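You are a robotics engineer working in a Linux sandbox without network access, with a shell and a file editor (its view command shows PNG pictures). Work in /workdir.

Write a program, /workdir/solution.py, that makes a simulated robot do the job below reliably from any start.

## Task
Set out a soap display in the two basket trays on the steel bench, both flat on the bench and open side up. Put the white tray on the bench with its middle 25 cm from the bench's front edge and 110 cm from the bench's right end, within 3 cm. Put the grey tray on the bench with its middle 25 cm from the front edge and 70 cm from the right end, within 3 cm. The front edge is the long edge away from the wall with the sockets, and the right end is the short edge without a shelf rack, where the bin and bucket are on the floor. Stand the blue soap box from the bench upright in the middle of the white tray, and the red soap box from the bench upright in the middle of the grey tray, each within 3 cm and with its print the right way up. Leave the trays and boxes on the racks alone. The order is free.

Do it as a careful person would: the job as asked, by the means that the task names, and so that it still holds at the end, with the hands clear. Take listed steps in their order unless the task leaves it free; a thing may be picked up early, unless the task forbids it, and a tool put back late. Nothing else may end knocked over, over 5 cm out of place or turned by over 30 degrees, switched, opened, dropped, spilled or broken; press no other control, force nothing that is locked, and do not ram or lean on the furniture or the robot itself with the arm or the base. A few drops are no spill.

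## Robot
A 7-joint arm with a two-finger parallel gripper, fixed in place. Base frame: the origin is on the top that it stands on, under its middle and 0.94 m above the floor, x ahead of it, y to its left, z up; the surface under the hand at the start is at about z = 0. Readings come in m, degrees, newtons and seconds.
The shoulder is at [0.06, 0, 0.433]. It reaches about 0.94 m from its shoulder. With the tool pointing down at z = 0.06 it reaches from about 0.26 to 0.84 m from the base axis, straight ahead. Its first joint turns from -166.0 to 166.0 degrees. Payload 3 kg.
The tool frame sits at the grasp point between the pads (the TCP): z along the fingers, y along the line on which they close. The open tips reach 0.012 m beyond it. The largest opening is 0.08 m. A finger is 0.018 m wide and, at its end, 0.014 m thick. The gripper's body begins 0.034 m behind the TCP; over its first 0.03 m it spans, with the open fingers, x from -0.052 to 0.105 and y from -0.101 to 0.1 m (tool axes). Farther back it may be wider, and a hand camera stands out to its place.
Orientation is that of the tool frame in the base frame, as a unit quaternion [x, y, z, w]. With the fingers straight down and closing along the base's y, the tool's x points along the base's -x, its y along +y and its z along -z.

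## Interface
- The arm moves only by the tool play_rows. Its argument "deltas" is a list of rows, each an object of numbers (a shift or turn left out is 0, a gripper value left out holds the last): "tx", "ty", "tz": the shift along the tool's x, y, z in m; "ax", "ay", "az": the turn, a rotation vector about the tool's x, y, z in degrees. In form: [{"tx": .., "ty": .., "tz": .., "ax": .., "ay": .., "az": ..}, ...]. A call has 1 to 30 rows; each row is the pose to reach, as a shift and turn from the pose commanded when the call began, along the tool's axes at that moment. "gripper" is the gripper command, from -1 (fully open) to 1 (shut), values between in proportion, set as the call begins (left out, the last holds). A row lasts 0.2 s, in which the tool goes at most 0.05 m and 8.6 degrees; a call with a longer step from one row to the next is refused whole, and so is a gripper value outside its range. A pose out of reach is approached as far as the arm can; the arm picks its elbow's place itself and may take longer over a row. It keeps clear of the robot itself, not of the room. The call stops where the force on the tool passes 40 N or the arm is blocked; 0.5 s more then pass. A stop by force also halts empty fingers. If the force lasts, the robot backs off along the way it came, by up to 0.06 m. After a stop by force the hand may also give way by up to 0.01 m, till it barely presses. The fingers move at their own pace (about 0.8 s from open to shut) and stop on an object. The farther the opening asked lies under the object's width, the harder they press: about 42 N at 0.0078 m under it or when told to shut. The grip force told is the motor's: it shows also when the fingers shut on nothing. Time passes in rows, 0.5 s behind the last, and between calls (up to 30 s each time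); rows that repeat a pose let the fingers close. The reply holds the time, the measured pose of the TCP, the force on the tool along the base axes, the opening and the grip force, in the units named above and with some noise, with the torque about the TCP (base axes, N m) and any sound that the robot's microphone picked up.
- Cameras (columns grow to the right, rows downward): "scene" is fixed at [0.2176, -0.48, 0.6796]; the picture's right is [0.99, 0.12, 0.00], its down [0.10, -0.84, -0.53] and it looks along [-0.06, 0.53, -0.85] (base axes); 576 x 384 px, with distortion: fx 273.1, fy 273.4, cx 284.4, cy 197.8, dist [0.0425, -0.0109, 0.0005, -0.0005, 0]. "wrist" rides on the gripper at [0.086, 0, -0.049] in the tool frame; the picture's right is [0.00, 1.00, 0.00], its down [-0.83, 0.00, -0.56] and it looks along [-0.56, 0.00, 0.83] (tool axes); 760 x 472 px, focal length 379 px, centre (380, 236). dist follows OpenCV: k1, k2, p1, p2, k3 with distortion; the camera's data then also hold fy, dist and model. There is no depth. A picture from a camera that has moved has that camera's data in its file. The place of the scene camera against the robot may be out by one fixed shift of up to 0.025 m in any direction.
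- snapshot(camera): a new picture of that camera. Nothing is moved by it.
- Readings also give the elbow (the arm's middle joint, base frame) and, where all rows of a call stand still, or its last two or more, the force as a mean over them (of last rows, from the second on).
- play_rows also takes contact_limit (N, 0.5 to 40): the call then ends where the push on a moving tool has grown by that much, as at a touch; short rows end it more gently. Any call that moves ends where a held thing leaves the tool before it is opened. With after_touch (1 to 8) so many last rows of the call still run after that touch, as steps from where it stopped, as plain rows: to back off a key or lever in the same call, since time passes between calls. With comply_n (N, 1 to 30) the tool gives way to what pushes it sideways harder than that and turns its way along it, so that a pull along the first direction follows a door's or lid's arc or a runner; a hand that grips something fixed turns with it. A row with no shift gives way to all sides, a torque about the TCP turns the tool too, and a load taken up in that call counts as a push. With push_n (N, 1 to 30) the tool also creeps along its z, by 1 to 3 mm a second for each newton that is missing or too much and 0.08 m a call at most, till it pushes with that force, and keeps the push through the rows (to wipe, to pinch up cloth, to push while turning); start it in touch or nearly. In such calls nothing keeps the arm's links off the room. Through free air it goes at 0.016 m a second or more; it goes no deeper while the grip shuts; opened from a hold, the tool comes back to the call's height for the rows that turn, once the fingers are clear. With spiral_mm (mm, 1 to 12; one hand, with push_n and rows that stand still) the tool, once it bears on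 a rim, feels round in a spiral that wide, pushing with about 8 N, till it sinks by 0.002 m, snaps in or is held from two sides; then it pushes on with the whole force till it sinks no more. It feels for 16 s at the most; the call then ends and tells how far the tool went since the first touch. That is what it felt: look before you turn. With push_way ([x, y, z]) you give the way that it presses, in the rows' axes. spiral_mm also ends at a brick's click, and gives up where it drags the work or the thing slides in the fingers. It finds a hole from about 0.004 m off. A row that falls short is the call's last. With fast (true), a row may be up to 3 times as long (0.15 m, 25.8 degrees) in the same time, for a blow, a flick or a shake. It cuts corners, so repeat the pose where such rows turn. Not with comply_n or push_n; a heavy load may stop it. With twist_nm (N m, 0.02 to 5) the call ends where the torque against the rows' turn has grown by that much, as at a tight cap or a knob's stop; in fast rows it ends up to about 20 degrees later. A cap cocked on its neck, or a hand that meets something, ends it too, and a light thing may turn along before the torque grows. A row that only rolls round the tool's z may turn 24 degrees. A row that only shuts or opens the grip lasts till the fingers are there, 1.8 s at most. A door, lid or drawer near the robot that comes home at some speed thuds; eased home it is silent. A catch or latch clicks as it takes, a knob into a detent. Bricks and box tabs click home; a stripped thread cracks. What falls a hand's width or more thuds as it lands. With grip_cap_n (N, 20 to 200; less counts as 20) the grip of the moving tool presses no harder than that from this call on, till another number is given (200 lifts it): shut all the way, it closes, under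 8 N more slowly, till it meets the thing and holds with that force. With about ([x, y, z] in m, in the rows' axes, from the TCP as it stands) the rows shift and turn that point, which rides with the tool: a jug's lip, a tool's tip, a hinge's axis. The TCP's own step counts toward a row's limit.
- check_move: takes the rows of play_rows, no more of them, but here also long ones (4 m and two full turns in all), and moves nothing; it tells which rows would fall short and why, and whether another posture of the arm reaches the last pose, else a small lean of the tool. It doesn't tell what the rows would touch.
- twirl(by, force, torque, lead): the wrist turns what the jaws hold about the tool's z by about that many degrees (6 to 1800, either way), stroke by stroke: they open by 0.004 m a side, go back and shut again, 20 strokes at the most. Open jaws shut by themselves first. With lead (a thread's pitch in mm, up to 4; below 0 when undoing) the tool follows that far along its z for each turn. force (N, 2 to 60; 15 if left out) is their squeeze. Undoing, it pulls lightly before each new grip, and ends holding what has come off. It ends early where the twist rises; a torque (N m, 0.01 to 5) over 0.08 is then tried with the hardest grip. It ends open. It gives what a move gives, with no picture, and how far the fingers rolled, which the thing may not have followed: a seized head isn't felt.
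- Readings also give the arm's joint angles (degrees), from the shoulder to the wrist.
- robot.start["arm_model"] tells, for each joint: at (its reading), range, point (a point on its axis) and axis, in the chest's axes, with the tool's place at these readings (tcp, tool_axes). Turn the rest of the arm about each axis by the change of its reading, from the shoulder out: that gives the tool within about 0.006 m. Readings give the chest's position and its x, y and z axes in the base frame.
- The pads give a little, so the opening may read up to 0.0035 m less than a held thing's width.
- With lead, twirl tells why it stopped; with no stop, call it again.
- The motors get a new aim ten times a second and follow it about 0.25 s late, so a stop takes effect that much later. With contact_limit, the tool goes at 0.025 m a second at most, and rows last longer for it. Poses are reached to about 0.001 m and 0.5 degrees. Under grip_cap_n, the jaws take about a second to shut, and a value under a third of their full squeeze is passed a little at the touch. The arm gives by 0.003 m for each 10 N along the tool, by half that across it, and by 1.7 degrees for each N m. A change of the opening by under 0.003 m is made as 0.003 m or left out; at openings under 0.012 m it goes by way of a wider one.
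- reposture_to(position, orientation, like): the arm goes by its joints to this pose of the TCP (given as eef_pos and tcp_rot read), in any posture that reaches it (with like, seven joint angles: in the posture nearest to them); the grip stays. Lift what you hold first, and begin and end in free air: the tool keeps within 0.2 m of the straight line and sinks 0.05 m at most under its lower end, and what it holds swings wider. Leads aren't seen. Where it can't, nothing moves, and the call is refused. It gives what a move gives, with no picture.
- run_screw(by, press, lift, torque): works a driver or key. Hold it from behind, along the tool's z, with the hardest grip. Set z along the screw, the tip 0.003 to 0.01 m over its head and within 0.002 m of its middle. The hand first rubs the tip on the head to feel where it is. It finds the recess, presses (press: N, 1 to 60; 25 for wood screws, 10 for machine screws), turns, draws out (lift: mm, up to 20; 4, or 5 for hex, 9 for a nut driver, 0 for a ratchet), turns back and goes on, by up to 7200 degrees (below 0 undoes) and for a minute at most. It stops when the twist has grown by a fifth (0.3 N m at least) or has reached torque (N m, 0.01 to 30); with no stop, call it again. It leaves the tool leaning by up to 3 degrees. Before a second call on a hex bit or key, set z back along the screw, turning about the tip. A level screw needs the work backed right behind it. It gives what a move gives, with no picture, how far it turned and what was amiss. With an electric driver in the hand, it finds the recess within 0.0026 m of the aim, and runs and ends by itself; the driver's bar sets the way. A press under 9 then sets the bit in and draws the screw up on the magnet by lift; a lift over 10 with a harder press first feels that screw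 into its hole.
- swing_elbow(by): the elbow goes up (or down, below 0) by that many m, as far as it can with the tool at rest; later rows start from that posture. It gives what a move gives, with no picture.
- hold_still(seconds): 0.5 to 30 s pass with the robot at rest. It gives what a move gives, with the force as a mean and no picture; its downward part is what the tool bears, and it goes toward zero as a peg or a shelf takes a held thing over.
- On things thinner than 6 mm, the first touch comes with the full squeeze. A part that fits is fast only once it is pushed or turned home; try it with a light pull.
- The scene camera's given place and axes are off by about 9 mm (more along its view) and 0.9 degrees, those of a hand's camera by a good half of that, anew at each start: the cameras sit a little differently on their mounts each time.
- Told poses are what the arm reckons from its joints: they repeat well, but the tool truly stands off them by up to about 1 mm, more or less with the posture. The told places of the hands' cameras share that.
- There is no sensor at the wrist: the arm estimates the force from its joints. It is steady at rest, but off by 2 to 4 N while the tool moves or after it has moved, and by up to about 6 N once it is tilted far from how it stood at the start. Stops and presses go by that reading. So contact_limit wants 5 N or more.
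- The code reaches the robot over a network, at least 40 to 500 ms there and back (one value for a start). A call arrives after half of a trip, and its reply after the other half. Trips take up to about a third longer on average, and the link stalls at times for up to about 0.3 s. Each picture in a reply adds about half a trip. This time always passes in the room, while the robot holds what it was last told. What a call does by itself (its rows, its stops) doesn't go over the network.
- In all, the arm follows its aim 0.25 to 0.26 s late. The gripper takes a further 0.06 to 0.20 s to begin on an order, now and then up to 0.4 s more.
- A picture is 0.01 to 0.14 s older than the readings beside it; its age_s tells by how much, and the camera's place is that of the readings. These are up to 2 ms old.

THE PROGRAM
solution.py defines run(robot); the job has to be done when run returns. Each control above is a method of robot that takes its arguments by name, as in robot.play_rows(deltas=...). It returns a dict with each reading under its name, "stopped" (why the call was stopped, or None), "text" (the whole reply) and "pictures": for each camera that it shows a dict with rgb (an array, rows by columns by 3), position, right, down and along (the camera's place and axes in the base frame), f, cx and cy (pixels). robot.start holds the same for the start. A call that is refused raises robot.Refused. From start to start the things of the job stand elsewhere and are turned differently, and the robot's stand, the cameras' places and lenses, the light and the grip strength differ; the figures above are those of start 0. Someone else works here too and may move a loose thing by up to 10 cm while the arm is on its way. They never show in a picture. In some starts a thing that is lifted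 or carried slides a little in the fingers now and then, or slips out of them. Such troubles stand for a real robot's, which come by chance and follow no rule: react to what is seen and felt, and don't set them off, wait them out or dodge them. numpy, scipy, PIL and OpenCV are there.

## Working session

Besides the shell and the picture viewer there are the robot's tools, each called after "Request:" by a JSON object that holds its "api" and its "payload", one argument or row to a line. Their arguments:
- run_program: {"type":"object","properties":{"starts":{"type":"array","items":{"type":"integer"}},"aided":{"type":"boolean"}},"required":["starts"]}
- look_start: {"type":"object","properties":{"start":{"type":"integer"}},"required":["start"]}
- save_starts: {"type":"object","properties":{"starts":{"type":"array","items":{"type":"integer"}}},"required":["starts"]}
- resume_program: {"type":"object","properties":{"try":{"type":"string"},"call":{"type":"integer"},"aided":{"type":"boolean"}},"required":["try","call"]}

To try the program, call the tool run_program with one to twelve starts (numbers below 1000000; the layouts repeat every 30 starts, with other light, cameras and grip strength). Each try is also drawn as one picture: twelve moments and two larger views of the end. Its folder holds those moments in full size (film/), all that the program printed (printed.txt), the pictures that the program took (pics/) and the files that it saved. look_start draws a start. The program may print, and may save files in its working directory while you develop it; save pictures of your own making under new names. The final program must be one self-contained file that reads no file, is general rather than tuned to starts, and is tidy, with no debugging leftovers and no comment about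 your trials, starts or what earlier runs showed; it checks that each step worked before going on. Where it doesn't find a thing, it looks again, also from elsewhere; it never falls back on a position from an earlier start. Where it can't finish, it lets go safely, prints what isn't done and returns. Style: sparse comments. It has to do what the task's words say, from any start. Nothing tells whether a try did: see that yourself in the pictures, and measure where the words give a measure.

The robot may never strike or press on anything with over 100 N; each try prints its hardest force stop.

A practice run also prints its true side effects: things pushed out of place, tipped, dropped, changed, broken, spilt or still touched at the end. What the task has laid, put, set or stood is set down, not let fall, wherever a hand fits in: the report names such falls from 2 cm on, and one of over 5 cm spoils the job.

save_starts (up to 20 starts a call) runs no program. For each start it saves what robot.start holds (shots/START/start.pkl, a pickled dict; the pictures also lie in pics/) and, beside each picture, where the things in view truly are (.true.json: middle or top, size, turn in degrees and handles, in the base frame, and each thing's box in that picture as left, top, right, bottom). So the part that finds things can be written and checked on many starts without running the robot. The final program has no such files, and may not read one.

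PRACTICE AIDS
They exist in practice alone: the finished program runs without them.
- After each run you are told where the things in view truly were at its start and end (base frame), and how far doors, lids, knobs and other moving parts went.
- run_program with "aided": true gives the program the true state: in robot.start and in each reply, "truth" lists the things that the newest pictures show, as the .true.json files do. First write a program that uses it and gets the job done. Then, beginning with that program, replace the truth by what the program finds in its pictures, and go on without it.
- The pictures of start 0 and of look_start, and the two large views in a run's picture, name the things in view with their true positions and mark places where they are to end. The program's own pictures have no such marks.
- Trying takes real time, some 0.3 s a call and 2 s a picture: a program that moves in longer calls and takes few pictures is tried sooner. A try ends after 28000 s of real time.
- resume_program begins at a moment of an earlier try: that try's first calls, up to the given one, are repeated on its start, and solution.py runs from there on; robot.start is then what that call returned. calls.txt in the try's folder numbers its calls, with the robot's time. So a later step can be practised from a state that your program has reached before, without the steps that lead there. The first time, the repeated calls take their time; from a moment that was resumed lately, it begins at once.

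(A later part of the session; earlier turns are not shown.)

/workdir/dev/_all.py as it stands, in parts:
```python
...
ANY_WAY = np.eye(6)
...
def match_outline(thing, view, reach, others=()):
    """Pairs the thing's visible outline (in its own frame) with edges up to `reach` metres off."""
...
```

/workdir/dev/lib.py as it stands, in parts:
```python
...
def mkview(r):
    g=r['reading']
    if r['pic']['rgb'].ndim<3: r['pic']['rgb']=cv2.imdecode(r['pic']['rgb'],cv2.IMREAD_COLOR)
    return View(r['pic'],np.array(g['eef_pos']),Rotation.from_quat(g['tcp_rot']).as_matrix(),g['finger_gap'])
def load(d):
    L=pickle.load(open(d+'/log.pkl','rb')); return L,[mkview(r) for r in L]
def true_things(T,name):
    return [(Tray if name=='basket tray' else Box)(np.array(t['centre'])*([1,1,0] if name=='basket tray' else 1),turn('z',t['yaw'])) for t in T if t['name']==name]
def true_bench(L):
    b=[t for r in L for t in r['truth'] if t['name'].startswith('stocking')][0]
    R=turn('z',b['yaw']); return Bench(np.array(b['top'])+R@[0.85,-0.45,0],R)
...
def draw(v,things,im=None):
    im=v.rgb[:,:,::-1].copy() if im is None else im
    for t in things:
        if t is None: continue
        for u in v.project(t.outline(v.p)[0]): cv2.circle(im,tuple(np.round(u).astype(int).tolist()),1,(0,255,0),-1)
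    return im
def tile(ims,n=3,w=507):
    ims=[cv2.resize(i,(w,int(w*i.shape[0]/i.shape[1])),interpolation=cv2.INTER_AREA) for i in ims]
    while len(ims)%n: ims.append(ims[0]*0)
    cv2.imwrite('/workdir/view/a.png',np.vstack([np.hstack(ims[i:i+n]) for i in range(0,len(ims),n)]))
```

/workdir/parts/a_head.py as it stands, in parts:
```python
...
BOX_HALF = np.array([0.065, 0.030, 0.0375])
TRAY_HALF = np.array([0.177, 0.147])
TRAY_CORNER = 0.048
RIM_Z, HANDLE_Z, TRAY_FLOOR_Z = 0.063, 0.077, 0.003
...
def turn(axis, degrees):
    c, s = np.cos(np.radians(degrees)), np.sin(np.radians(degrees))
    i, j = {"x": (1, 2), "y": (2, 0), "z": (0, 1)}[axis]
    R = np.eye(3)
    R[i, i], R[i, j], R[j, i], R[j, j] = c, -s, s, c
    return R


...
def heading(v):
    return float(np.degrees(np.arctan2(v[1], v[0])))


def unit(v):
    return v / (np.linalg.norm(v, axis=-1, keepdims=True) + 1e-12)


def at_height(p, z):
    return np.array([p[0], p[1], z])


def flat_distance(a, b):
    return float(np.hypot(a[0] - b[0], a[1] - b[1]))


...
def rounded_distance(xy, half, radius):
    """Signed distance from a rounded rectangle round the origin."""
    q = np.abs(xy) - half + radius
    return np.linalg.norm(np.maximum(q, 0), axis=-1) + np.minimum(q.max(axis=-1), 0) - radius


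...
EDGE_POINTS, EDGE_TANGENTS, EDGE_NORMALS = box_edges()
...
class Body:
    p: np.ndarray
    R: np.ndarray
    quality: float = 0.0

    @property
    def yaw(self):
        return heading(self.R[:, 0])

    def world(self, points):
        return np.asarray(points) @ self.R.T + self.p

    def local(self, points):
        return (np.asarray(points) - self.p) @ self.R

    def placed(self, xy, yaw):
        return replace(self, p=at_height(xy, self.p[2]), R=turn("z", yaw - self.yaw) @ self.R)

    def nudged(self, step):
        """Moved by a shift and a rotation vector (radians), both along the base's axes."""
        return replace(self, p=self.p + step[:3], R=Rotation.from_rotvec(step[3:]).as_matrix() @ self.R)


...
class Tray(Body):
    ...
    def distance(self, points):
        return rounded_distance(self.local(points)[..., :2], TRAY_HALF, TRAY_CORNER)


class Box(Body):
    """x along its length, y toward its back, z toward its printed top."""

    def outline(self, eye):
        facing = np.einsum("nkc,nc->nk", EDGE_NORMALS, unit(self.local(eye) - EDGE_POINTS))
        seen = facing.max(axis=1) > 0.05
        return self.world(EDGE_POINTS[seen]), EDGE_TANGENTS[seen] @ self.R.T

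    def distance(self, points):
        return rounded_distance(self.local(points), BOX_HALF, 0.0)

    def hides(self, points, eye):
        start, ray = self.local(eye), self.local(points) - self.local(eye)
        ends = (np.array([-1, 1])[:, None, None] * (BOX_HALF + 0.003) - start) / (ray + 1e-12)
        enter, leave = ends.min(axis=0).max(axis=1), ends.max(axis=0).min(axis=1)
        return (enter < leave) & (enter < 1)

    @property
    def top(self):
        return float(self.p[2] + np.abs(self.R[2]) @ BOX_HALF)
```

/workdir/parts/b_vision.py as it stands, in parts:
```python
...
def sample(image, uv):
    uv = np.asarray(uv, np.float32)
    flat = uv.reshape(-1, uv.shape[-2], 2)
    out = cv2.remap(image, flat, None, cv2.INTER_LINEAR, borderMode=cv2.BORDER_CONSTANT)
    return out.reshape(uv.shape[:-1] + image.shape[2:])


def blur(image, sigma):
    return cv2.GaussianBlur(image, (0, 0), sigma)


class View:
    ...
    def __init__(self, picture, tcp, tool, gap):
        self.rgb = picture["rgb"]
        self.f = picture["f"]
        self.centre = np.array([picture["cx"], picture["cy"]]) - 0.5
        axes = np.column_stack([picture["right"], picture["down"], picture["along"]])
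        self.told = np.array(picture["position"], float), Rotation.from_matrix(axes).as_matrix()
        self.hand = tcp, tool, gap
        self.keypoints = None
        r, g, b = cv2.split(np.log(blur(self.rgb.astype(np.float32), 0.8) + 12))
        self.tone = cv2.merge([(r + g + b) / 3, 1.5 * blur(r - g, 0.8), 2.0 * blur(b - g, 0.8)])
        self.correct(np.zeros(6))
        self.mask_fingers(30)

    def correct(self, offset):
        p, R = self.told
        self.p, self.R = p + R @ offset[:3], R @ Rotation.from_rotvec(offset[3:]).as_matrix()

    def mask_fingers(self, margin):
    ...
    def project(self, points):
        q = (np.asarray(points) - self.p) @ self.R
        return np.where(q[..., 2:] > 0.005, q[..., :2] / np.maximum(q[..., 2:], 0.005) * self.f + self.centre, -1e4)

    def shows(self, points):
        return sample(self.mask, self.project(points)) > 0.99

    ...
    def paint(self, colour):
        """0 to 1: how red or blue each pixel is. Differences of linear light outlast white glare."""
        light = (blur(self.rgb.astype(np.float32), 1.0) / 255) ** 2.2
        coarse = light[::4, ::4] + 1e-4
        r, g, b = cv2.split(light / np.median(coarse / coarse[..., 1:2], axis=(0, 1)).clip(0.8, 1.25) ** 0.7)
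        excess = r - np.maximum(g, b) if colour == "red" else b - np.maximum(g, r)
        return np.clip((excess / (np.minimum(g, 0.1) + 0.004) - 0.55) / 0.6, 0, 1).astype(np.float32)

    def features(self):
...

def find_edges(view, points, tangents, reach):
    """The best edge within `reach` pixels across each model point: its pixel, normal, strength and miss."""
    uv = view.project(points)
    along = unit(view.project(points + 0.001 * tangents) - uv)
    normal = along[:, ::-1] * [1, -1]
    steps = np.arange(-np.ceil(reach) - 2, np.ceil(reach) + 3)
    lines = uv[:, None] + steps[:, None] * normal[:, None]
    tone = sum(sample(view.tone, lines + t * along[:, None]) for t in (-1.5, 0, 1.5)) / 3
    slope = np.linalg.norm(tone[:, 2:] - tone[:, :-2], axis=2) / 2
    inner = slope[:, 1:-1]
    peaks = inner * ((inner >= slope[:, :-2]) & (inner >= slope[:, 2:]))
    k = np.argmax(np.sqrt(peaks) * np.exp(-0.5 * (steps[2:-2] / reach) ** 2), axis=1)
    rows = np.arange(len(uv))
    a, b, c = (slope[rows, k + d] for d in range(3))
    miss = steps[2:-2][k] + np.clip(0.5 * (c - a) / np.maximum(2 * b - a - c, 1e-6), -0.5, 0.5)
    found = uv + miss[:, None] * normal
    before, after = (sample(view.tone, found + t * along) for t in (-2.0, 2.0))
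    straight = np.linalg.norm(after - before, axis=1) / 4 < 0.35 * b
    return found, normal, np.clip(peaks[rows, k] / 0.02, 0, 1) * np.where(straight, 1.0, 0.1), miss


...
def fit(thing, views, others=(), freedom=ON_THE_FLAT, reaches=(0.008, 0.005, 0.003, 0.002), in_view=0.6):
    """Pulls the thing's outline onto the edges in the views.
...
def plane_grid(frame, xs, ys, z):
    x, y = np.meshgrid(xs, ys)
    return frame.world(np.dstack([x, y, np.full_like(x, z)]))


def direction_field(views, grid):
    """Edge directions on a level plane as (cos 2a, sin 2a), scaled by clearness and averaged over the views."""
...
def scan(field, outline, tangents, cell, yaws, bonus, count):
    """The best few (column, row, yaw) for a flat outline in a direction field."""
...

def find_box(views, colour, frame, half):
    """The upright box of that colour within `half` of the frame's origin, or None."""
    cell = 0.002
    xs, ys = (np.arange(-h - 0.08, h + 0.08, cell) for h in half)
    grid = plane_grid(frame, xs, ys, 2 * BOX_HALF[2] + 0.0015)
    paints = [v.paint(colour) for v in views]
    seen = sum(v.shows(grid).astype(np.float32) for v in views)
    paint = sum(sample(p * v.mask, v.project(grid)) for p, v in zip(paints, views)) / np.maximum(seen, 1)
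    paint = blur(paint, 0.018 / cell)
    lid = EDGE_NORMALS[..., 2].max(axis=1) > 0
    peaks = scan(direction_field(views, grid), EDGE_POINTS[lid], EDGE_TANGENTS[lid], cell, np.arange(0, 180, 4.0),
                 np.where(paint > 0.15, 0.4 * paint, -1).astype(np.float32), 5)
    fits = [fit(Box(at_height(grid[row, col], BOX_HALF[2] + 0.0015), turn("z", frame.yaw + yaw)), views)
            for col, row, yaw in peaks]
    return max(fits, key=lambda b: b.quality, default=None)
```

```bash
cd /workdir && python3 - <<'E'
exec(open('dev/lib.py').read())
ims=[]
for s in (3,5,12,16):
    L,V=load(f'runs/012_start{s}')
    ks=[i for i,r in enumerate(L) if 'views_round' in r['tag']]
    ims+=[V[k].rgb[:,:,::-1] for k in ks]
    print([{k:v for k,v in t.items() if k!='box'} for t in L[-1]['truth'] if t['name']=='soap box'][:1])
tile(ims,6,320)
E
```

```text
[{'name': 'soap box', 'centre': [0.378, 0.151, 0.033], 'size': [0.13, 0.06, 0.075], 'yaw': 11.0, 'tilt': 90, 'foot_top_z': [0.003, 0.063]}]
[{'name': 'soap box', 'centre': [0.387, 0.082, 0.033], 'size': [0.13, 0.06, 0.075], 'yaw': 7.0, 'tilt': 90, 'foot_top_z': [0.003, 0.063]}]
[{'name': 'soap box', 'centre': [0.557, 0.536, 0.03], 'size': [0.13, 0.06, 0.075], 'yaw': -135.0, 'tilt': 90, 'foot_top_z': [0.0, 0.06]}]
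[{'name': 'soap box', 'centre': [0.405, 0.202, 0.033], 'size': [0.13, 0.06, 0.075], 'yaw': 26.0, 'tilt': 90, 'foot_top_z': [0.003, 0.063]}]
```

View /workdir/view/a.png

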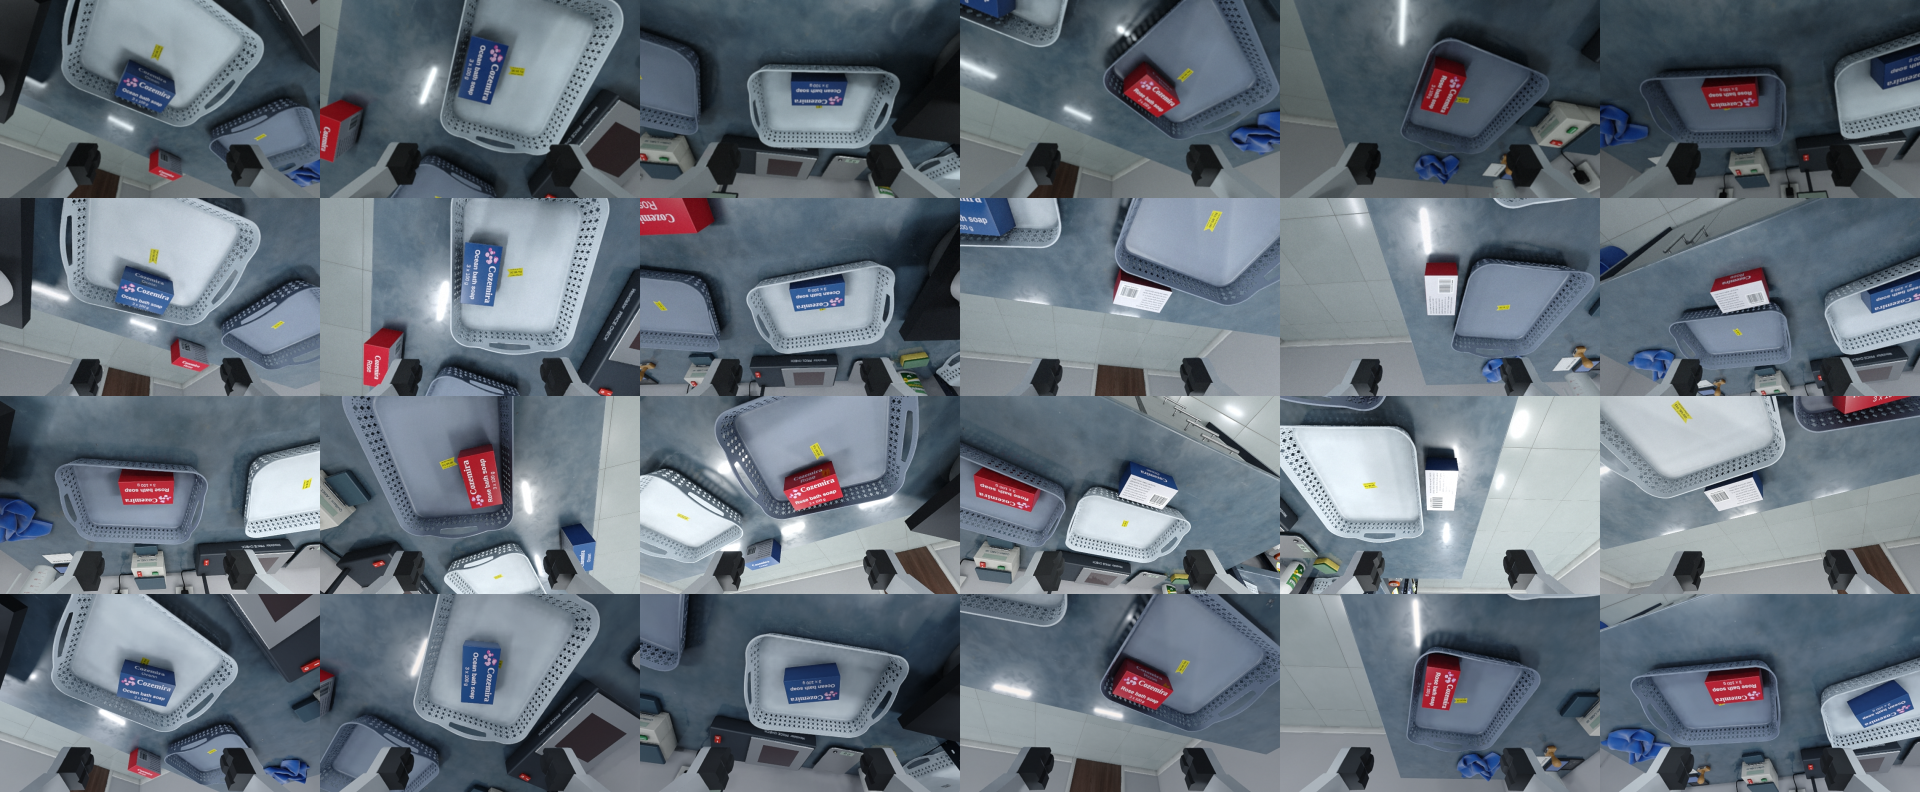

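```bash
cd /workdir && python3 - <<'E'
def sub(f,a,b,n=1):
    s=open(f).read(); assert s.count(a)>=1,(f,a); open(f,'w').write(s.replace(a,b) if n==0 else s.replace(a,b,n))
sub('parts/a_head.py','''    @property
    def top(self):
        return float(self.p[2] + np.abs(self.R[2]) @ BOX_HALF)
''','''    def resting(self, z):
        """The same box with its lowest point at that height."""
        return replace(self, p=at_height(self.p, z + np.abs(self.R[2]) @ BOX_HALF))

    def face(self, axis, side, share, step):
        """A grid of points over the middle of a face."""
        i, j = (k for k in range(3) if k != axis)
        a, b = np.meshgrid(*(np.arange(-share * BOX_HALF[k], share * BOX_HALF[k], step) + step / 2 for k in (i, j)))
        return self.p + side * BOX_HALF[axis] * self.R[:, axis] + a[..., None] * self.R[:, i] + b[..., None] * self.R[:, j]

    @property
    def bottom(self):
        return float(self.p[2] - np.abs(self.R[2]) @ BOX_HALF)

    @property
    def upright(self):
        return self.R[2, 2] > 0.98

    @property
    def yaw(self):
        return heading(self.R[:, 0] if abs(self.R[2, 0]) < 0.7 else self.R[:, 1])
''')
sub('parts/a_head.py','''    """x along its length, y toward its back, z toward its printed top."""''','''    """x along its length, y across its front and back, z toward its printed top."""''')
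sub('parts/a_head.py','''        return rounded_distance(self.local(points)[..., :2], TRAY_HALF, TRAY_CORNER)
''','''        return rounded_distance(self.local(points)[..., :2], TRAY_HALF, TRAY_CORNER)

    def hides(self, points, eye):
        at_rim = points + (eye - points) * (HANDLE_Z - points[..., 2:]) / (eye[2] - points[..., 2:])
        return (self.distance(points) < 0) != (self.distance(at_rim) < -0.005)
''')
sub('parts/b_vision.py','''        self.keypoints = None
''','''        self.keypoints, self.paints = None, {}
''')
sub('parts/b_vision.py','''        light = (blur(self.rgb.astype(np.float32), 1.0) / 255) ** 2.2
        coarse = light[::4, ::4] + 1e-4
        r, g, b = cv2.split(light / np.median(coarse / coarse[..., 1:2], axis=(0, 1)).clip(0.8, 1.25) ** 0.7)
        excess = r - np.maximum(g, b) if colour == "red" else b - np.maximum(g, r)
        return np.clip((excess / (np.minimum(g, 0.1) + 0.004) - 0.55) / 0.6, 0, 1).astype(np.float32)
''','''        if not self.paints:
            light = (blur(self.rgb.astype(np.float32), 1.0) / 255) ** 2.2
            coarse = light[::4, ::4] + 1e-4
            r, g, b = cv2.split(light / np.median(coarse / coarse[..., 1:2], axis=(0, 1)).clip(0.8, 1.25) ** 0.7)
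            for name, excess in (("red", r - np.maximum(g, b)), ("blue", b - np.maximum(g, r))):
                self.paints[name] = np.clip((excess / (np.minimum(g, 0.1) + 0.004) - 0.55) / 0.6, 0, 1).astype(np.float32)
        return self.paints[colour]
''')
s=open('parts/b_vision.py').read()
a=s.index('def find_box(')
s=s[:a]+'''def painted_spots(views, colour, frame, half):
    """Where things of that colour stand within `half` of the frame's origin, the plainest first."""
    cell = 0.005
    grid = plane_grid(frame, *(np.arange(-h, h, cell) for h in half), 0.05)
    seen = sum(v.shows(grid).astype(np.float32) for v in views)
    paint = sum(sample(v.paint(colour) * v.mask, v.project(grid)) for v in views) / np.maximum(seen, 1)
    paint = blur(paint, 0.025 / cell)
    peaks = (paint >= cv2.dilate(paint, np.ones((21, 21)))) & (paint > 0.02)
    return grid[peaks][np.argsort(-paint[peaks])[:4]]


def painted_share(box, views, colour):
    """How much of what is seen of the box has its colour, leaving out its white back."""
    sums = np.zeros((3, 2, 2))
    for view, axis, side in itertools.product(views, range(3), range(2)):
        points = box.face(axis, 2 * side - 1, 0.85, 0.006)
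        facing = (2 * side - 1) * box.R[:, axis] @ unit(view.p - points.mean(axis=(0, 1)))
        weight = view.shows(points) * max(facing - 0.1, 0)
        sums[axis, side] += np.sum(weight * sample(view.paint(colour), view.project(points))), np.sum(weight)
    sums[1, np.argmin(sums[1] @ [1, -0.4])] = 0
    painted, seen = sums.sum(axis=(0, 1))
    return float(painted / (seen + 3))


def fit_box(box, views, colour, **options):
    box = fit(box, views, **options)
    return replace(box, quality=box.quality * min(1.0, painted_share(box, views, colour) / 0.35))


def find_box(views, colour, spots):
    """The box of that colour, resting on any face near one of the spots. Its top and bottom may be swapped."""
    cell = 0.002
    span = np.arange(-0.16, 0.16, cell)
    near = np.where(np.hypot(*np.meshgrid(span, span)) < 0.075, 0, -1).astype(np.float32)
    fits = []
    for spot, stance in itertools.product(spots, (np.eye(3), turn("x", 90), turn("y", 90))):
        box = Box(spot, stance).resting(TRAY_FLOOR_Z / 2)
        grid = plane_grid(Body(at_height(spot, 0), np.eye(3)), span, span, 2 * box.p[2] - box.bottom)
        lid = (EDGE_NORMALS @ stance[2]).max(axis=1) > 0.5
        peaks = scan(direction_field(views, grid), EDGE_POINTS[lid] @ stance.T, EDGE_TANGENTS[lid] @ stance.T,
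                     cell, np.arange(0, 180, 4.0), near, 3)
        fits += [fit_box(box.placed(grid[row, col], box.yaw + yaw), views, colour) for col, row, yaw in peaks]
    return max(fits, key=lambda b: b.quality, default=None)


def print_on(box, side, views, trays):
    """How strong the lettering is on the box's +z or -z face; None if no view shows that face well."""
    points = box.face(2, side, 0.65, 0.001)
    strengths = []
    for view in views:
        seen = view.shows(points)
        for tray in trays:
            seen &= ~tray.hides(points, view.p)
        if seen.mean() > 0.7 and side * box.R[:, 2] @ unit(view.p - points.mean(axis=(0, 1))) > 0.35:
            light = sample(view.tone, view.project(points))[..., 0]
            strengths.append(np.percentile(np.abs(blur(light, 0.7) - blur(light, 3.0))[seen], 70))
    return float(np.median(strengths)) if strengths else None


'''
open('parts/b_vision.py','w').write(s)
E
cat > dev/t9.py <<'E'
exec(open('dev/lib.py').read())
def groups(L):
    i=0
    while i<len(L):
        t=L[i]['tag']
        if 'views_round' in t: yield 'R',list(range(i,i+3)); i+=3
        elif 'overviews' in t and L[i]['offset'] is not None: yield 'O',[i,i+1]; i+=2
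        else: i+=1
for d in sys.argv[1:]:
    L,V=load(d); B=true_bench(L); area=Body(B.world([-0.9,0.3,0]),B.R); last=None
    for kind,ks in groups(L):
        vs=[V[k] for k in ks]
        for k in ks: V[k].correct(L[-1]['offset']); V[k].mask_fingers(8)
        T=[t for k in ks for t in L[k]['truth']]
        bx={tuple(t['centre']):t for t in T if t['name']=='soap box'}
        key=(kind,sorted(bx))
        if key==last: continue
        last=key
        trays=true_things(T,'basket tray'); out=[]; t0=time.time()
        for c in ('blue','red'):
            sp=painted_spots(vs,c,area,(0.55,0.32)); b=find_box(vs,c,sp)
            if b is None: out.append(f'{c} none'); continue
            t=min(bx.values(),key=lambda t:flat_distance(t['centre'],b.p))
            pr=[print_on(b,s,vs,trays) for s in(1,-1)]
            out.append(f"{c[0]} n{len(sp)} st{np.argmax(np.abs(b.R[2]))}/{t['tilt']} e{flat_distance(t['centre'],b.p)*1000:.0f} q{b.quality:.2f} p{painted_share(b,vs,c):.2f} "+','.join('-' if x is None else f'{x*100:.1f}' for x in pr))
        print(d[5:],kind,' | '.join(out))
E
time python3 dev/t9.py runs/012_start{2,3,5,7,10,12,16}
```

```text
012_start2 O b n2 st2/0 e1 q0.51 p0.22 2.5,- | r n3 st2/0 e1 q0.83 p0.99 9.9,-
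012_start2 O b n2 st2/0 e2 q0.64 p0.38 4.5,- | r n3 st2/0 e1 q0.83 p0.99 9.9,-
012_start2 O b n2 st1/90 e2 q0.70 p0.69 -,- | r n4 st2/0 e1 q0.81 p0.99 9.8,-
012_start2 R b n3 st1/90 e1 q0.72 p0.58 -,7.2 | r n3 st2/0 e1 q0.81 p0.97 4.6,-
012_start2 O b n2 st1/90 e1 q0.66 p0.67 -,- | r n3 st2/0 e1 q0.78 p0.99 4.8,-
012_start2 R b n2 st1/90 e4 q0.62 p0.33 -,- | r n2 st2/0 e1 q0.87 p0.98 11.5,-
012_start3 O b n2 st2/0 e2 q0.80 p0.86 10.0,- | r n2 st2/0 e2 q0.87 p0.99 10.0,-
012_start3 O b n2 st1/90 e1 q0.99 p0.62 -,- | r n3 st2/0 e2 q0.87 p0.99 9.9,-
012_start3 R b n2 st1/90 e0 q0.64 p0.60 -,7.8 | r n3 st2/0 e2 q0.81 p0.98 5.4,-
012_start3 O b n2 st1/90 e1 q1.00 p0.67 -,- | r n3 st1/90 e22 q0.69 p0.81 -,-
012_start3 R b n2 st1/90 e3 q0.60 p0.50 -,- | r n1 st1/90 e1 q0.70 p0.91 -,-
012_start5 O b n4 st2/0 e0 q0.83 p0.95 8.9,- | r n4 st2/0 e1 q0.89 p0.99 7.5,-
012_start5 O b n2 st1/90 e1 q0.92 p0.79 -,- | r n4 st2/0 e1 q0.89 p0.99 7.4,-
012_start5 R b n2 st1/90 e1 q0.82 p0.78 -,7.7 | r n4 st2/0 e1 q0.85 p0.99 6.6,-
012_start5 O b n4 st1/90 e1 q0.95 p0.84 -,- | r n4 st1/90 e1 q0.81 p0.68 -,-
012_start5 R b n2 st1/90 e1 q0.73 p0.60 -,- | r n4 st1/90 e1 q0.76 p0.76 -,10.7
012_start7 O b n1 st2/0 e2 q0.87 p0.87 9.1,- | r n4 st2/0 e2 q0.89 p0.98 12.1,-
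012_start7 O b n1 st2/0 e2 q0.85 p0.93 9.1,- | r n4 st1/90 e2 q0.89 p0.98 -,-
012_start7 R b n3 st2/0 e2 q0.89 p0.70 6.2,- | r n4 st1/90 e2 q0.72 p0.99 1.7,10.2
012_start7 O b n1 st1/90 e2 q0.96 p0.89 -,- | r n4 st1/90 e1 q0.85 p0.98 -,-
012_start7 R b n1 st1/90 e2 q0.78 p0.66 5.5,- | r n4 st1/90 e3 q0.85 p0.99 1.7,-
012_start10 O b n3 st2/0 e2 q0.89 p0.94 8.5,- | r n4 st2/0 e2 q0.90 p0.98 7.4,-
012_start10 O b n2 st1/90 e3 q0.92 p0.86 -,- | r n4 st2/0 e2 q0.90 p0.98 7.9,-
012_start10 R b n2 st1/90 e2 q0.85 p0.81 8.4,- | r n4 st2/0 e2 q0.67 p0.97 -,-
012_start10 O b n2 st1/90 e3 q0.94 p0.84 -,- | r n3 st2/0 e2 q0.91 p0.99 8.6,-
012_start10 O b n2 st1/90 e3 q0.95 p0.86 -,- | r n2 st2/0 e4 q0.85 p0.99 5.6,-
012_start10 R b n2 st1/90 e2 q0.84 p0.73 -,- | r n1 st2/0 e3 q0.84 p0.96 12.8,-
012_start12 O b n1 st2/0 e1 q0.87 p0.96 6.2,- | r n4 st2/0 e1 q0.91 p0.98 9.3,-
012_start12 O b n1 st2/0 e1 q0.87 p0.96 6.2,- | r n4 st1/90 e2 q0.91 p0.98 -,-
012_start12 R b n2 st2/0 e4 q0.72 p0.94 4.2,- | r n4 st1/90 e2 q0.44 p0.95 10.2,-
012_start12 O b n1 st1/90 e1 q0.86 p0.89 -,- | r n4 st1/90 e2 q0.89 p0.98 -,-
012_start12 R b n1 st1/90 e1 q0.66 p0.66 -,11.9 | r n4 st1/90 e5 q0.64 p0.75 -,-
012_start16 O b n2 st2/0 e1 q0.94 p0.76 6.7,- | r n4 st2/0 e1 q0.89 p0.99 11.1,-
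012_start16 O b n2 st2/0 e1 q0.93 p0.90 7.1,- | r n4 st2/0 e1 q0.88 p0.99 11.1,-
012_start16 O b n2 st1/90 e1 q0.62 p0.69 -,- | r n4 st2/0 e1 q0.89 p0.99 11.1,-
012_start16 R b n4 st1/90 e1 q0.76 p0.76 0.6,10.0 | r n4 st2/0 e1 q0.89 p0.97 4.9,-
012_start16 O b n2 st1/90 e1 q0.62 p0.71 -,- | r n4 st1/90 e1 q0.89 p0.98 -,-
012_start16 R b n2 st1/90 e2 q0.98 p0.92 0.6,- | r n4 st1/90 e1 q0.77 p0.95 8.0,-
real	1m31.829s
user	1m31.482s
sys	0m0.444s
```

```bash
cd /workdir && python3 - <<'E'
exec(open('dev/lib.py').read())
ims=[]
L,V=load('runs/012_start2')
for k in (9,10): ims+=[V[k].rgb[:,:,::-1], np.dstack([V[k].paint('blue'),V[k].paint('blue')*0,V[k].paint('red')]).__mul__(255).astype(np.uint8)]
L,V=load('runs/012_start3'); B=true_bench(L); area=Body(B.world([-0.9,0.3,0]),B.R)
for v in V: v.correct(L[-1]['offset'])
vs=V[-5:-3]
b=find_box(vs,'red',painted_spots(vs,'red',area,(0.55,0.32)))
ims+=[draw(v,[b]) for v in vs]
tile(ims,3,600)
E
```

```text
(no output)
```

View /workdir/view/a.png

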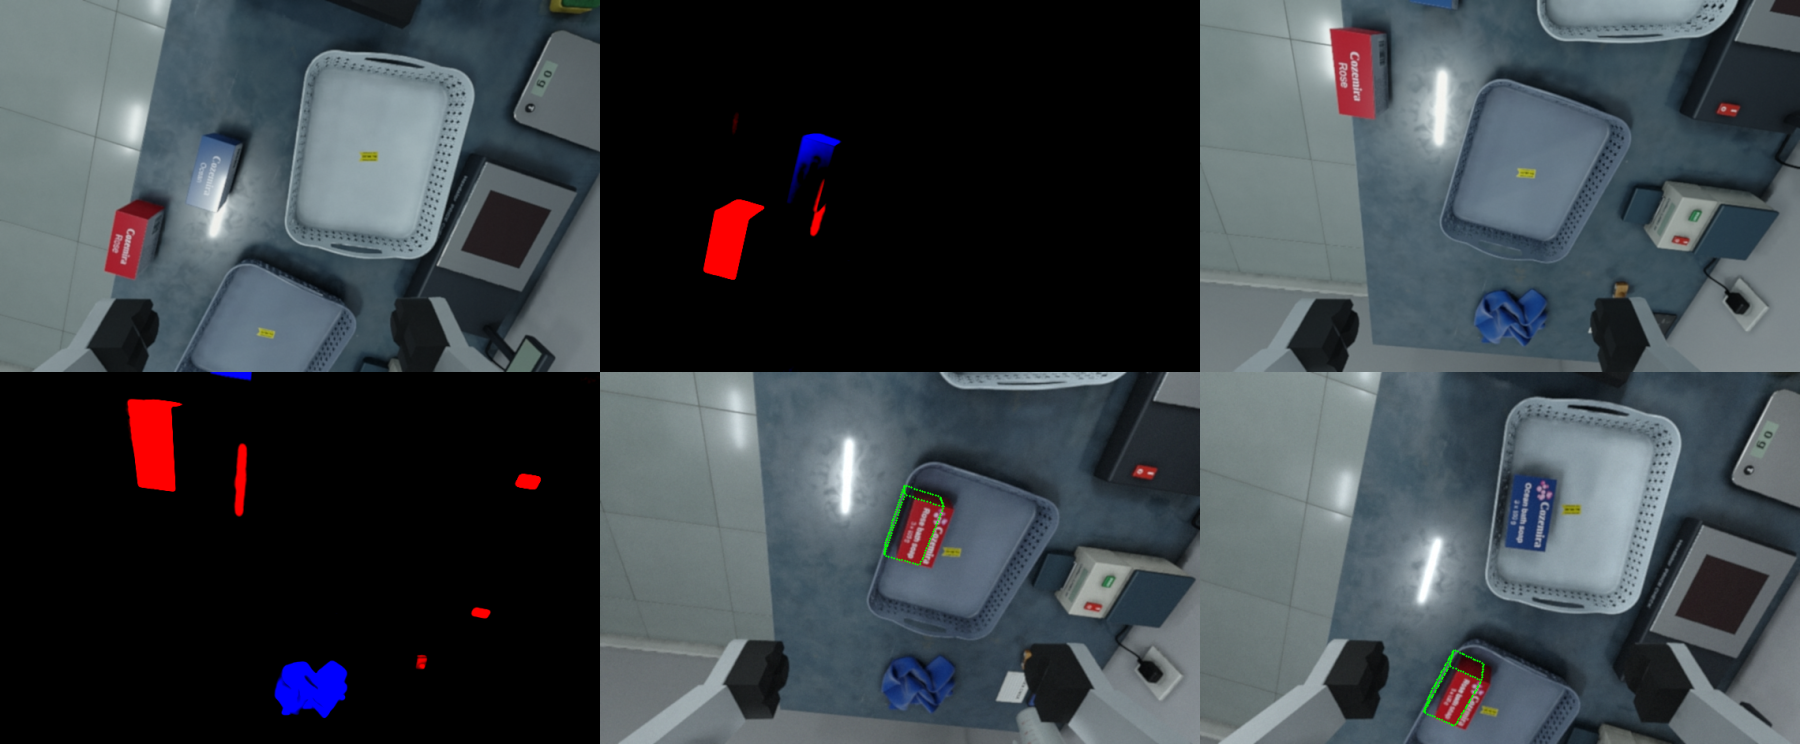

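```bash
cd /workdir && python3 - <<'E'
def sub(f,a,b,n=1):
    s=open(f).read(); assert s.count(a)>=1,(f,a); open(f,'w').write(s.replace(a,b) if n==0 else s.replace(a,b,n))
sub('parts/a_head.py','''        at_rim = points + (eye - points) * (HANDLE_Z - points[..., 2:]) / (eye[2] - points[..., 2:])
        return (self.distance(points) < 0) != (self.distance(at_rim) < -0.005)
''','''        at_rim = points + (eye - points) * np.maximum(RIM_Z - points[..., 2:], 0) / (eye[2] - points[..., 2:])
        return (self.distance(points) < -0.005) != (self.distance(at_rim) < -0.005)
''')
sub('parts/b_vision.py','''np.clip((excess / (np.minimum(g, 0.1) + 0.004) - 0.55) / 0.6, 0, 1).astype(np.float32)''','''np.clip((excess / np.clip(g + 0.004, 0, 0.1) - 0.55) / 0.6, 0, 1) * (g < 0.6)''')
s=open('parts/b_vision.py').read()
a=s.index('def painted_spots('); b=s.index('def print_on')
s=s[:a]+'''def paint_map(views, colour, grid):
    seen = sum(v.shows(grid).astype(np.float32) for v in views)
    return sum(sample(v.paint(colour) * v.mask, v.project(grid)) for v in views) / np.maximum(seen, 1)


def painted_spots(views, colour, frame, half):
    """Where things of that colour stand within `half` of the frame's origin, the plainest first."""
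    grid = plane_grid(frame, *(np.arange(-h, h, 0.005) for h in half), 0.05)
    paint = blur(paint_map(views, colour, grid), 5)
    peaks = (paint >= cv2.dilate(paint, np.ones((21, 21)))) & (paint > 0.02)
    return grid[peaks][np.argsort(-paint[peaks])[:3]]


def seen_in(view, points, others):
    return view.shows(points) & ~np.any([other.hides(points, view.p) for other in others], axis=0)


def painted_share(box, views, colour, trays):
    """How much of what is seen of the box has its colour, leaving out its white back."""
    sums = np.zeros((3, 2, 2))
    for view, axis, side in itertools.product(views, range(3), range(2)):
        points = box.face(axis, 2 * side - 1, 0.95, 0.005)
        facing = (2 * side - 1) * box.R[:, axis] @ unit(view.p - points.mean(axis=(0, 1)))
        if facing > 0.1:
            weight = (facing - 0.1) * seen_in(view, points, trays)
            sums[axis, side] += np.sum(weight * sample(view.paint(colour), view.project(points))), np.sum(weight)
    sums[1, np.argmin(sums[1] @ [1, -0.4])] = 0
    painted, seen = sums.sum(axis=(0, 1))
    return float(painted / (seen + 5))


def fit_box(box, views, colour, trays):
    box = fit(box, views, trays, in_view=0.5)
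    share = painted_share(box, views, colour, trays)
    return replace(box, quality=box.quality * min(share / 0.35, 0.75 + 0.25 * share))


def find_box(views, colour, spots, trays):
    """The box of that colour, resting on any face near one of the spots. Its top and bottom may be swapped."""
    cell = 0.002
    span = np.arange(-0.16, 0.16, cell)
    near = np.hypot(*np.meshgrid(span, span)) < 0.075
    fits = []
    for spot, stance in itertools.product(spots, (np.eye(3), turn("x", 90), turn("y", 90))):
        box = Box(spot, stance).resting(TRAY_FLOOR_Z / 2)
        grid = plane_grid(Body(at_height(spot, 0), np.eye(3)), span, span, 2 * box.p[2] - box.bottom)
        lid = (EDGE_NORMALS @ stance[2]).max(axis=1) > 0.5
        bonus = np.where(near, 0.3 * blur(paint_map(views, colour, grid), 0.018 / cell), -1).astype(np.float32)
        peaks = scan(direction_field(views, grid), EDGE_POINTS[lid] @ stance.T, EDGE_TANGENTS[lid] @ stance.T,
                     cell, np.arange(0, 180, 4.0), bonus, 4)
        fits += [fit_box(box.placed(grid[row, col], box.yaw + yaw), views, colour, trays) for col, row, yaw in peaks]
    return max(fits, key=lambda b: b.quality, default=None)


'''+s[b:]
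s=s.replace('''        seen = view.shows(points)
        for tray in trays:
            seen &= ~tray.hides(points, view.p)
        if seen.mean() > 0.7 and side * box.R[:, 2] @ unit(view.p - points.mean(axis=(0, 1))) > 0.35:''','''        seen = seen_in(view, points, trays)
        if seen.mean() > 0.6 and side * box.R[:, 2] @ unit(view.p - points.mean(axis=(0, 1))) > 0.3:''')
s=s.replace('''    seen = view.shows(points)
    for other in others:
        seen &= ~other.hides(points, view.p)
''','''    seen = seen_in(view, points, others)
''')
# move seen_in up
blk=s[s.index('def seen_in'):s.index('def painted_share')]
s=s.replace(blk,'').replace('def find_edges(',blk+'def find_edges(')
open('parts/b_vision.py','w').write(s)
sub('dev/t9.py',"find_box(vs,c,sp)","find_box(vs,c,sp,trays)")
sub('dev/t9.py',"painted_share(b,vs,c)","painted_share(b,vs,c,trays)")
sub('dev/t9.py',"trays=true_things(T,'basket tray')","trays=list({tuple(t.p):t for t in true_things(T,'basket tray')}.values())")
E
(python3 dev/t9.py runs/012_start{2,3,5} > /tmp/1.txt & python3 dev/t9.py runs/012_start{7,10,12,16} > /tmp/2.txt; wait); cat /tmp/1.txt /tmp/2.txt | grep "/90" | sed 's/012_start//'
```

```text
2 O b n2 st1/90 e2 q0.65 p0.74 -,- | r n1 st2/0 e1 q0.81 p0.99 9.8,-
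2 R b n3 st1/90 e1 q0.69 p0.64 3.0,7.2 | r n2 st2/0 e1 q0.80 p0.96 4.6,-
2 O b n2 st1/90 e1 q0.62 p0.73 -,- | r n1 st2/0 e1 q0.78 p0.98 4.8,-
2 R b n2 st1/90 e4 q0.88 p0.62 -,- | r n2 st2/0 e1 q0.87 p0.98 11.5,-
3 O b n2 st1/90 e1 q0.92 p0.71 -,- | r n1 st2/0 e2 q0.87 p0.99 9.9,-
3 R b n2 st1/90 e0 q0.64 p0.68 3.4,7.7 | r n2 st2/0 e2 q0.80 p0.99 11.4,-
3 O b n2 st1/90 e1 q0.93 p0.73 -,- | r n1 st1/90 e0 q0.65 p0.99 -,-
3 R b n2 st1/90 e3 q0.55 p0.66 -,- | r n1 st1/90 e1 q0.74 p0.98 -,-
5 O b n2 st1/90 e1 q0.88 p0.81 -,- | r n2 st2/0 e1 q0.89 p0.99 7.4,-
5 R b n3 st1/90 e1 q0.87 p0.86 -,7.7 | r n3 st2/0 e1 q0.84 p0.99 11.2,-
5 O b n3 st1/90 e1 q0.92 p0.85 -,- | r n2 st1/90 e1 q0.80 p0.94 -,-
5 R b n2 st1/90 e1 q0.79 p0.85 -,- | r n3 st1/90 e1 q0.78 p0.83 13.8,10.7
7 O b n1 st2/0 e2 q0.83 p0.90 9.1,- | r n2 st1/90 e2 q0.89 p0.98 -,-
7 R b n3 st2/0 e2 q0.81 p0.66 6.2,- | r n2 st1/90 e2 q0.72 p0.99 1.7,10.2
7 O b n1 st1/90 e2 q0.91 p0.80 -,- | r n3 st1/90 e1 q0.85 p0.98 -,-
7 R b n1 st1/90 e2 q0.77 p0.72 5.5,- | r n2 st1/90 e3 q0.85 p0.99 1.7,-
10 O b n2 st1/90 e3 q0.90 p0.88 -,- | r n1 st2/0 e2 q0.90 p0.98 7.9,-
10 R b n3 st1/90 e2 q0.88 p0.88 8.4,- | r n3 st2/0 e2 q0.80 p0.97 -,-
10 O b n3 st1/90 e3 q0.91 p0.87 -,- | r n2 st2/0 e2 q0.90 p0.99 9.4,-
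10 O b n2 st1/90 e3 q0.92 p0.88 -,- | r n2 st2/0 e4 q0.80 p0.75 5.6,-
10 R b n2 st1/90 e2 q0.89 p0.81 -,- | r n1 st2/0 e3 q0.84 p0.98 12.8,-
12 O b n1 st2/0 e1 q0.86 p0.95 6.2,- | r n3 st1/90 e2 q0.90 p0.98 -,-
12 R b n2 st2/0 e4 q0.70 p0.87 4.2,- | r n1 st1/90 e2 q0.45 p0.98 10.2,5.4
12 O b n1 st1/90 e1 q0.83 p0.83 -,- | r n2 st1/90 e2 q0.89 p0.98 -,-
12 R b n1 st1/90 e1 q0.66 p0.72 -,12.0 | r n2 st1/90 e5 q0.78 p0.97 -,-
16 O b n2 st1/90 e1 q0.58 p0.75 -,- | r n3 st2/0 e1 q0.88 p0.99 11.1,-
16 R b n3 st1/90 e1 q0.72 p0.79 0.6,10.0 | r n3 st2/0 e1 q0.89 p0.97 4.9,-
16 O b n2 st1/90 e1 q0.58 p0.76 -,- | r n2 st1/90 e1 q0.89 p0.93 -,-
16 R b n2 st1/90 e2 q0.96 p0.94 0.6,- | r n3 st1/90 e1 q0.82 p0.98 8.0,3.3
```

```bash
cd /workdir && python3 - <<'E'
exec(open('dev/lib.py').read())
ims=[]
def show(v,b,trays):
    im=v.rgb[:,:,::-1].copy(); m=match_outline(b,v,0.002,trays)
    if m:
        for u,s,d in zip(v.project(b.world(m[0])),m[3],m[4]): cv2.circle(im,tuple(np.round(u).astype(int).tolist()),1,(0,255,0) if s>.5 and abs(d)<1.5 else (0,255,255) if s>.5 else (255,0,255),-1)
    c=np.clip(v.project(b.p),(120,90),(640,382)).astype(int); return im[c[1]-90:c[1]+90,c[0]-120:c[0]+120]
for d,c,i in (('012_start12','red',0),('012_start3','red',1),('012_start5','red',1),('012_start3','blue',0)):
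    L,V=load('runs/'+d); B=true_bench(L); area=Body(B.world([-0.9,0.3,0]),B.R)
    for v in V: v.correct(L[-1]['offset']); v.mask_fingers(8)
    ks=[k for k,r in enumerate(L) if 'views_round' in r['tag']][3*i:3*i+3]
    vs=[V[k] for k in ks]; trays=true_things(L[ks[1]]['truth'],'basket tray')
    b=find_box(vs,c,painted_spots(vs,c,area,(0.55,0.32)),trays)
    ims+=[show(v,b,trays) for v in vs]
tile(ims,6,320)
E
```

```text
(no output)
```

View /workdir/view/a.png

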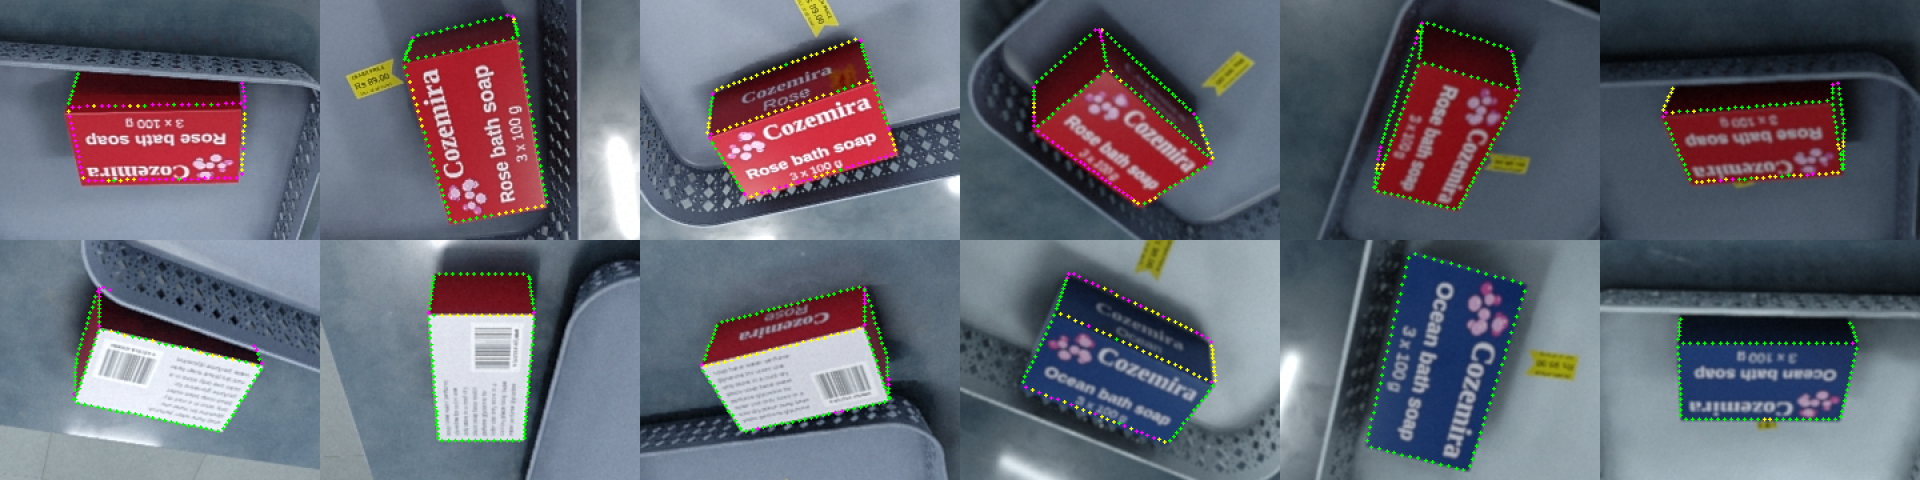

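```bash
cd /workdir && cat > dev/t10.py <<'E'
exec(open('dev/lib.py').read())
for d in sys.argv[1:]:
    L=pickle.load(open(d+'/log.pkl','rb')); out=[]
    for r in L:
        if 'close_in' not in r['tag'] or r['reading']['finger_gap']<0.06: continue
        v=mkview(r); v.correct(r['offset']); v.mask_fingers(8)
        T=true_things([t for t in r['truth'] if t.get('tilt')==0],'soap box')
        if not T: continue
        b=min(T,key=lambda b:flat_distance(b.p,v.hand[0]))
        if flat_distance(b.p,v.hand[0])>0.02: continue
        f=fit(b,[v]); g=fit(b,[v],freedom=ANY_WAY[[0,1,2,5]])
        out.append(f"{((f.p-b.p)@v.hand[1]*1000)[:2].round(1)} q{f.quality:.2f} dz{(g.p-b.p)[2]*1000:.1f}")
    print(d[5:],np.round(r['offset']*1000,1),' '.join(out[:3]))
E
python3 dev/t10.py runs/01[012]_start*
```

```text
010_start0 [ -1.6   6.6   2.7   0.4 -13.2  -4.1] [-0.3 -1. ] q1.00 dz-1.1 [-0.7 -1.1] q0.98 dz-1.3
010_start1 [  1.8  -0.9   0.5  -0.7   4.9 -14.9] [-0.1 -0.4] q0.98 dz-0.7 [-1.3 -0. ] q0.97 dz-1.0
010_start2 [ 7.7 -3.9 -2.9  5.  11.  -1.6] [-0.1  1.2] q0.99 dz0.4 [-0.6  0.4] q0.99 dz0.5 [-0.3  0.9] q1.00 dz0.2
010_start20 [  0.8   0.1   4.2 -10.1   3.9   2.5] [ 1.  -0.5] q1.00 dz-1.1 [ 1.1 -0.8] q1.00 dz-1.2
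010_start4 [-3.5  0.3  7.9  0.2 -0.9 -5.2] [ 0.2 -0.5] q1.00 dz-0.1 [-0.  -0.4] q1.00 dz-0.1
010_start6 [ 4.9 -1.7 -0.4  1.1  1.8  1.8] 
011_start20 [  1.   -0.1   4.4 -10.    3.9   2.5] [0.8 0. ] q0.99 dz-1.3 [ 1.1 -0.7] q0.97 dz-1.4
011_start24 [ 2.8  0.8 -2.6 12.5 -5.2  2.9] [-2.3 -0.7] q0.99 dz-0.0 [-2.6 -0.2] q0.97 dz-0.3
011_start6 [ 4.9 -1.7 -0.5  1.3  2.   1.9] [ 0.2 -0.6] q1.00 dz0.1 [-0.8 -0.9] q0.97 dz0.1 [-0.6 -0.7] q0.98 dz0.3
012_start10 [ -1.4   1.5 -11.5   0.9   4.   -1.8] [-0.  -1.2] q1.00 dz-0.1 [ 0.4 -1.4] q1.00 dz-0.2
012_start12 [ 0.2 -1.5 -3.9 -2.4 -5.3  7.2] [-3.4  0.3] q0.99 dz0.1 [-3.6  1. ] q1.00 dz0.4
012_start16 [ 2.3  0.5 -0.2  2.2 -1.1 -5.6] [-0.3  1.1] q0.97 dz0.8 [-0.7  1.3] q1.00 dz0.7
012_start2 [ 7.8 -3.7 -3.1  5.2 10.6 -1.6] [-0.2  0.6] q0.98 dz0.5 [-0.7  1.1] q1.00 dz0.4
012_start3 [ -0.5   5.5  -0.6  -0.4 -10.4  -7.8] [ 0.7 -0. ] q0.94 dz0.9 [-0.4 -0.2] q0.90 dz1.3
012_start5 [ 0.5 -7.1 -7.9  4.5 -6.5  9.1] [ 0.3 -0.5] q1.00 dz0.1 [ 0.7 -0.2] q1.00 dz-0.2
012_start7 [-3.8  3.1 -3.5  0.9 -1.5 -8. ] [-1.4 -1.2] q0.91 dz0.9 [-1.6 -1.2] q0.99 dz1.0
012_start8 [ -0.6  -4.2   0.6   3.6   2.8 -10.2] [0.5 1. ] q0.99 dz0.4
```

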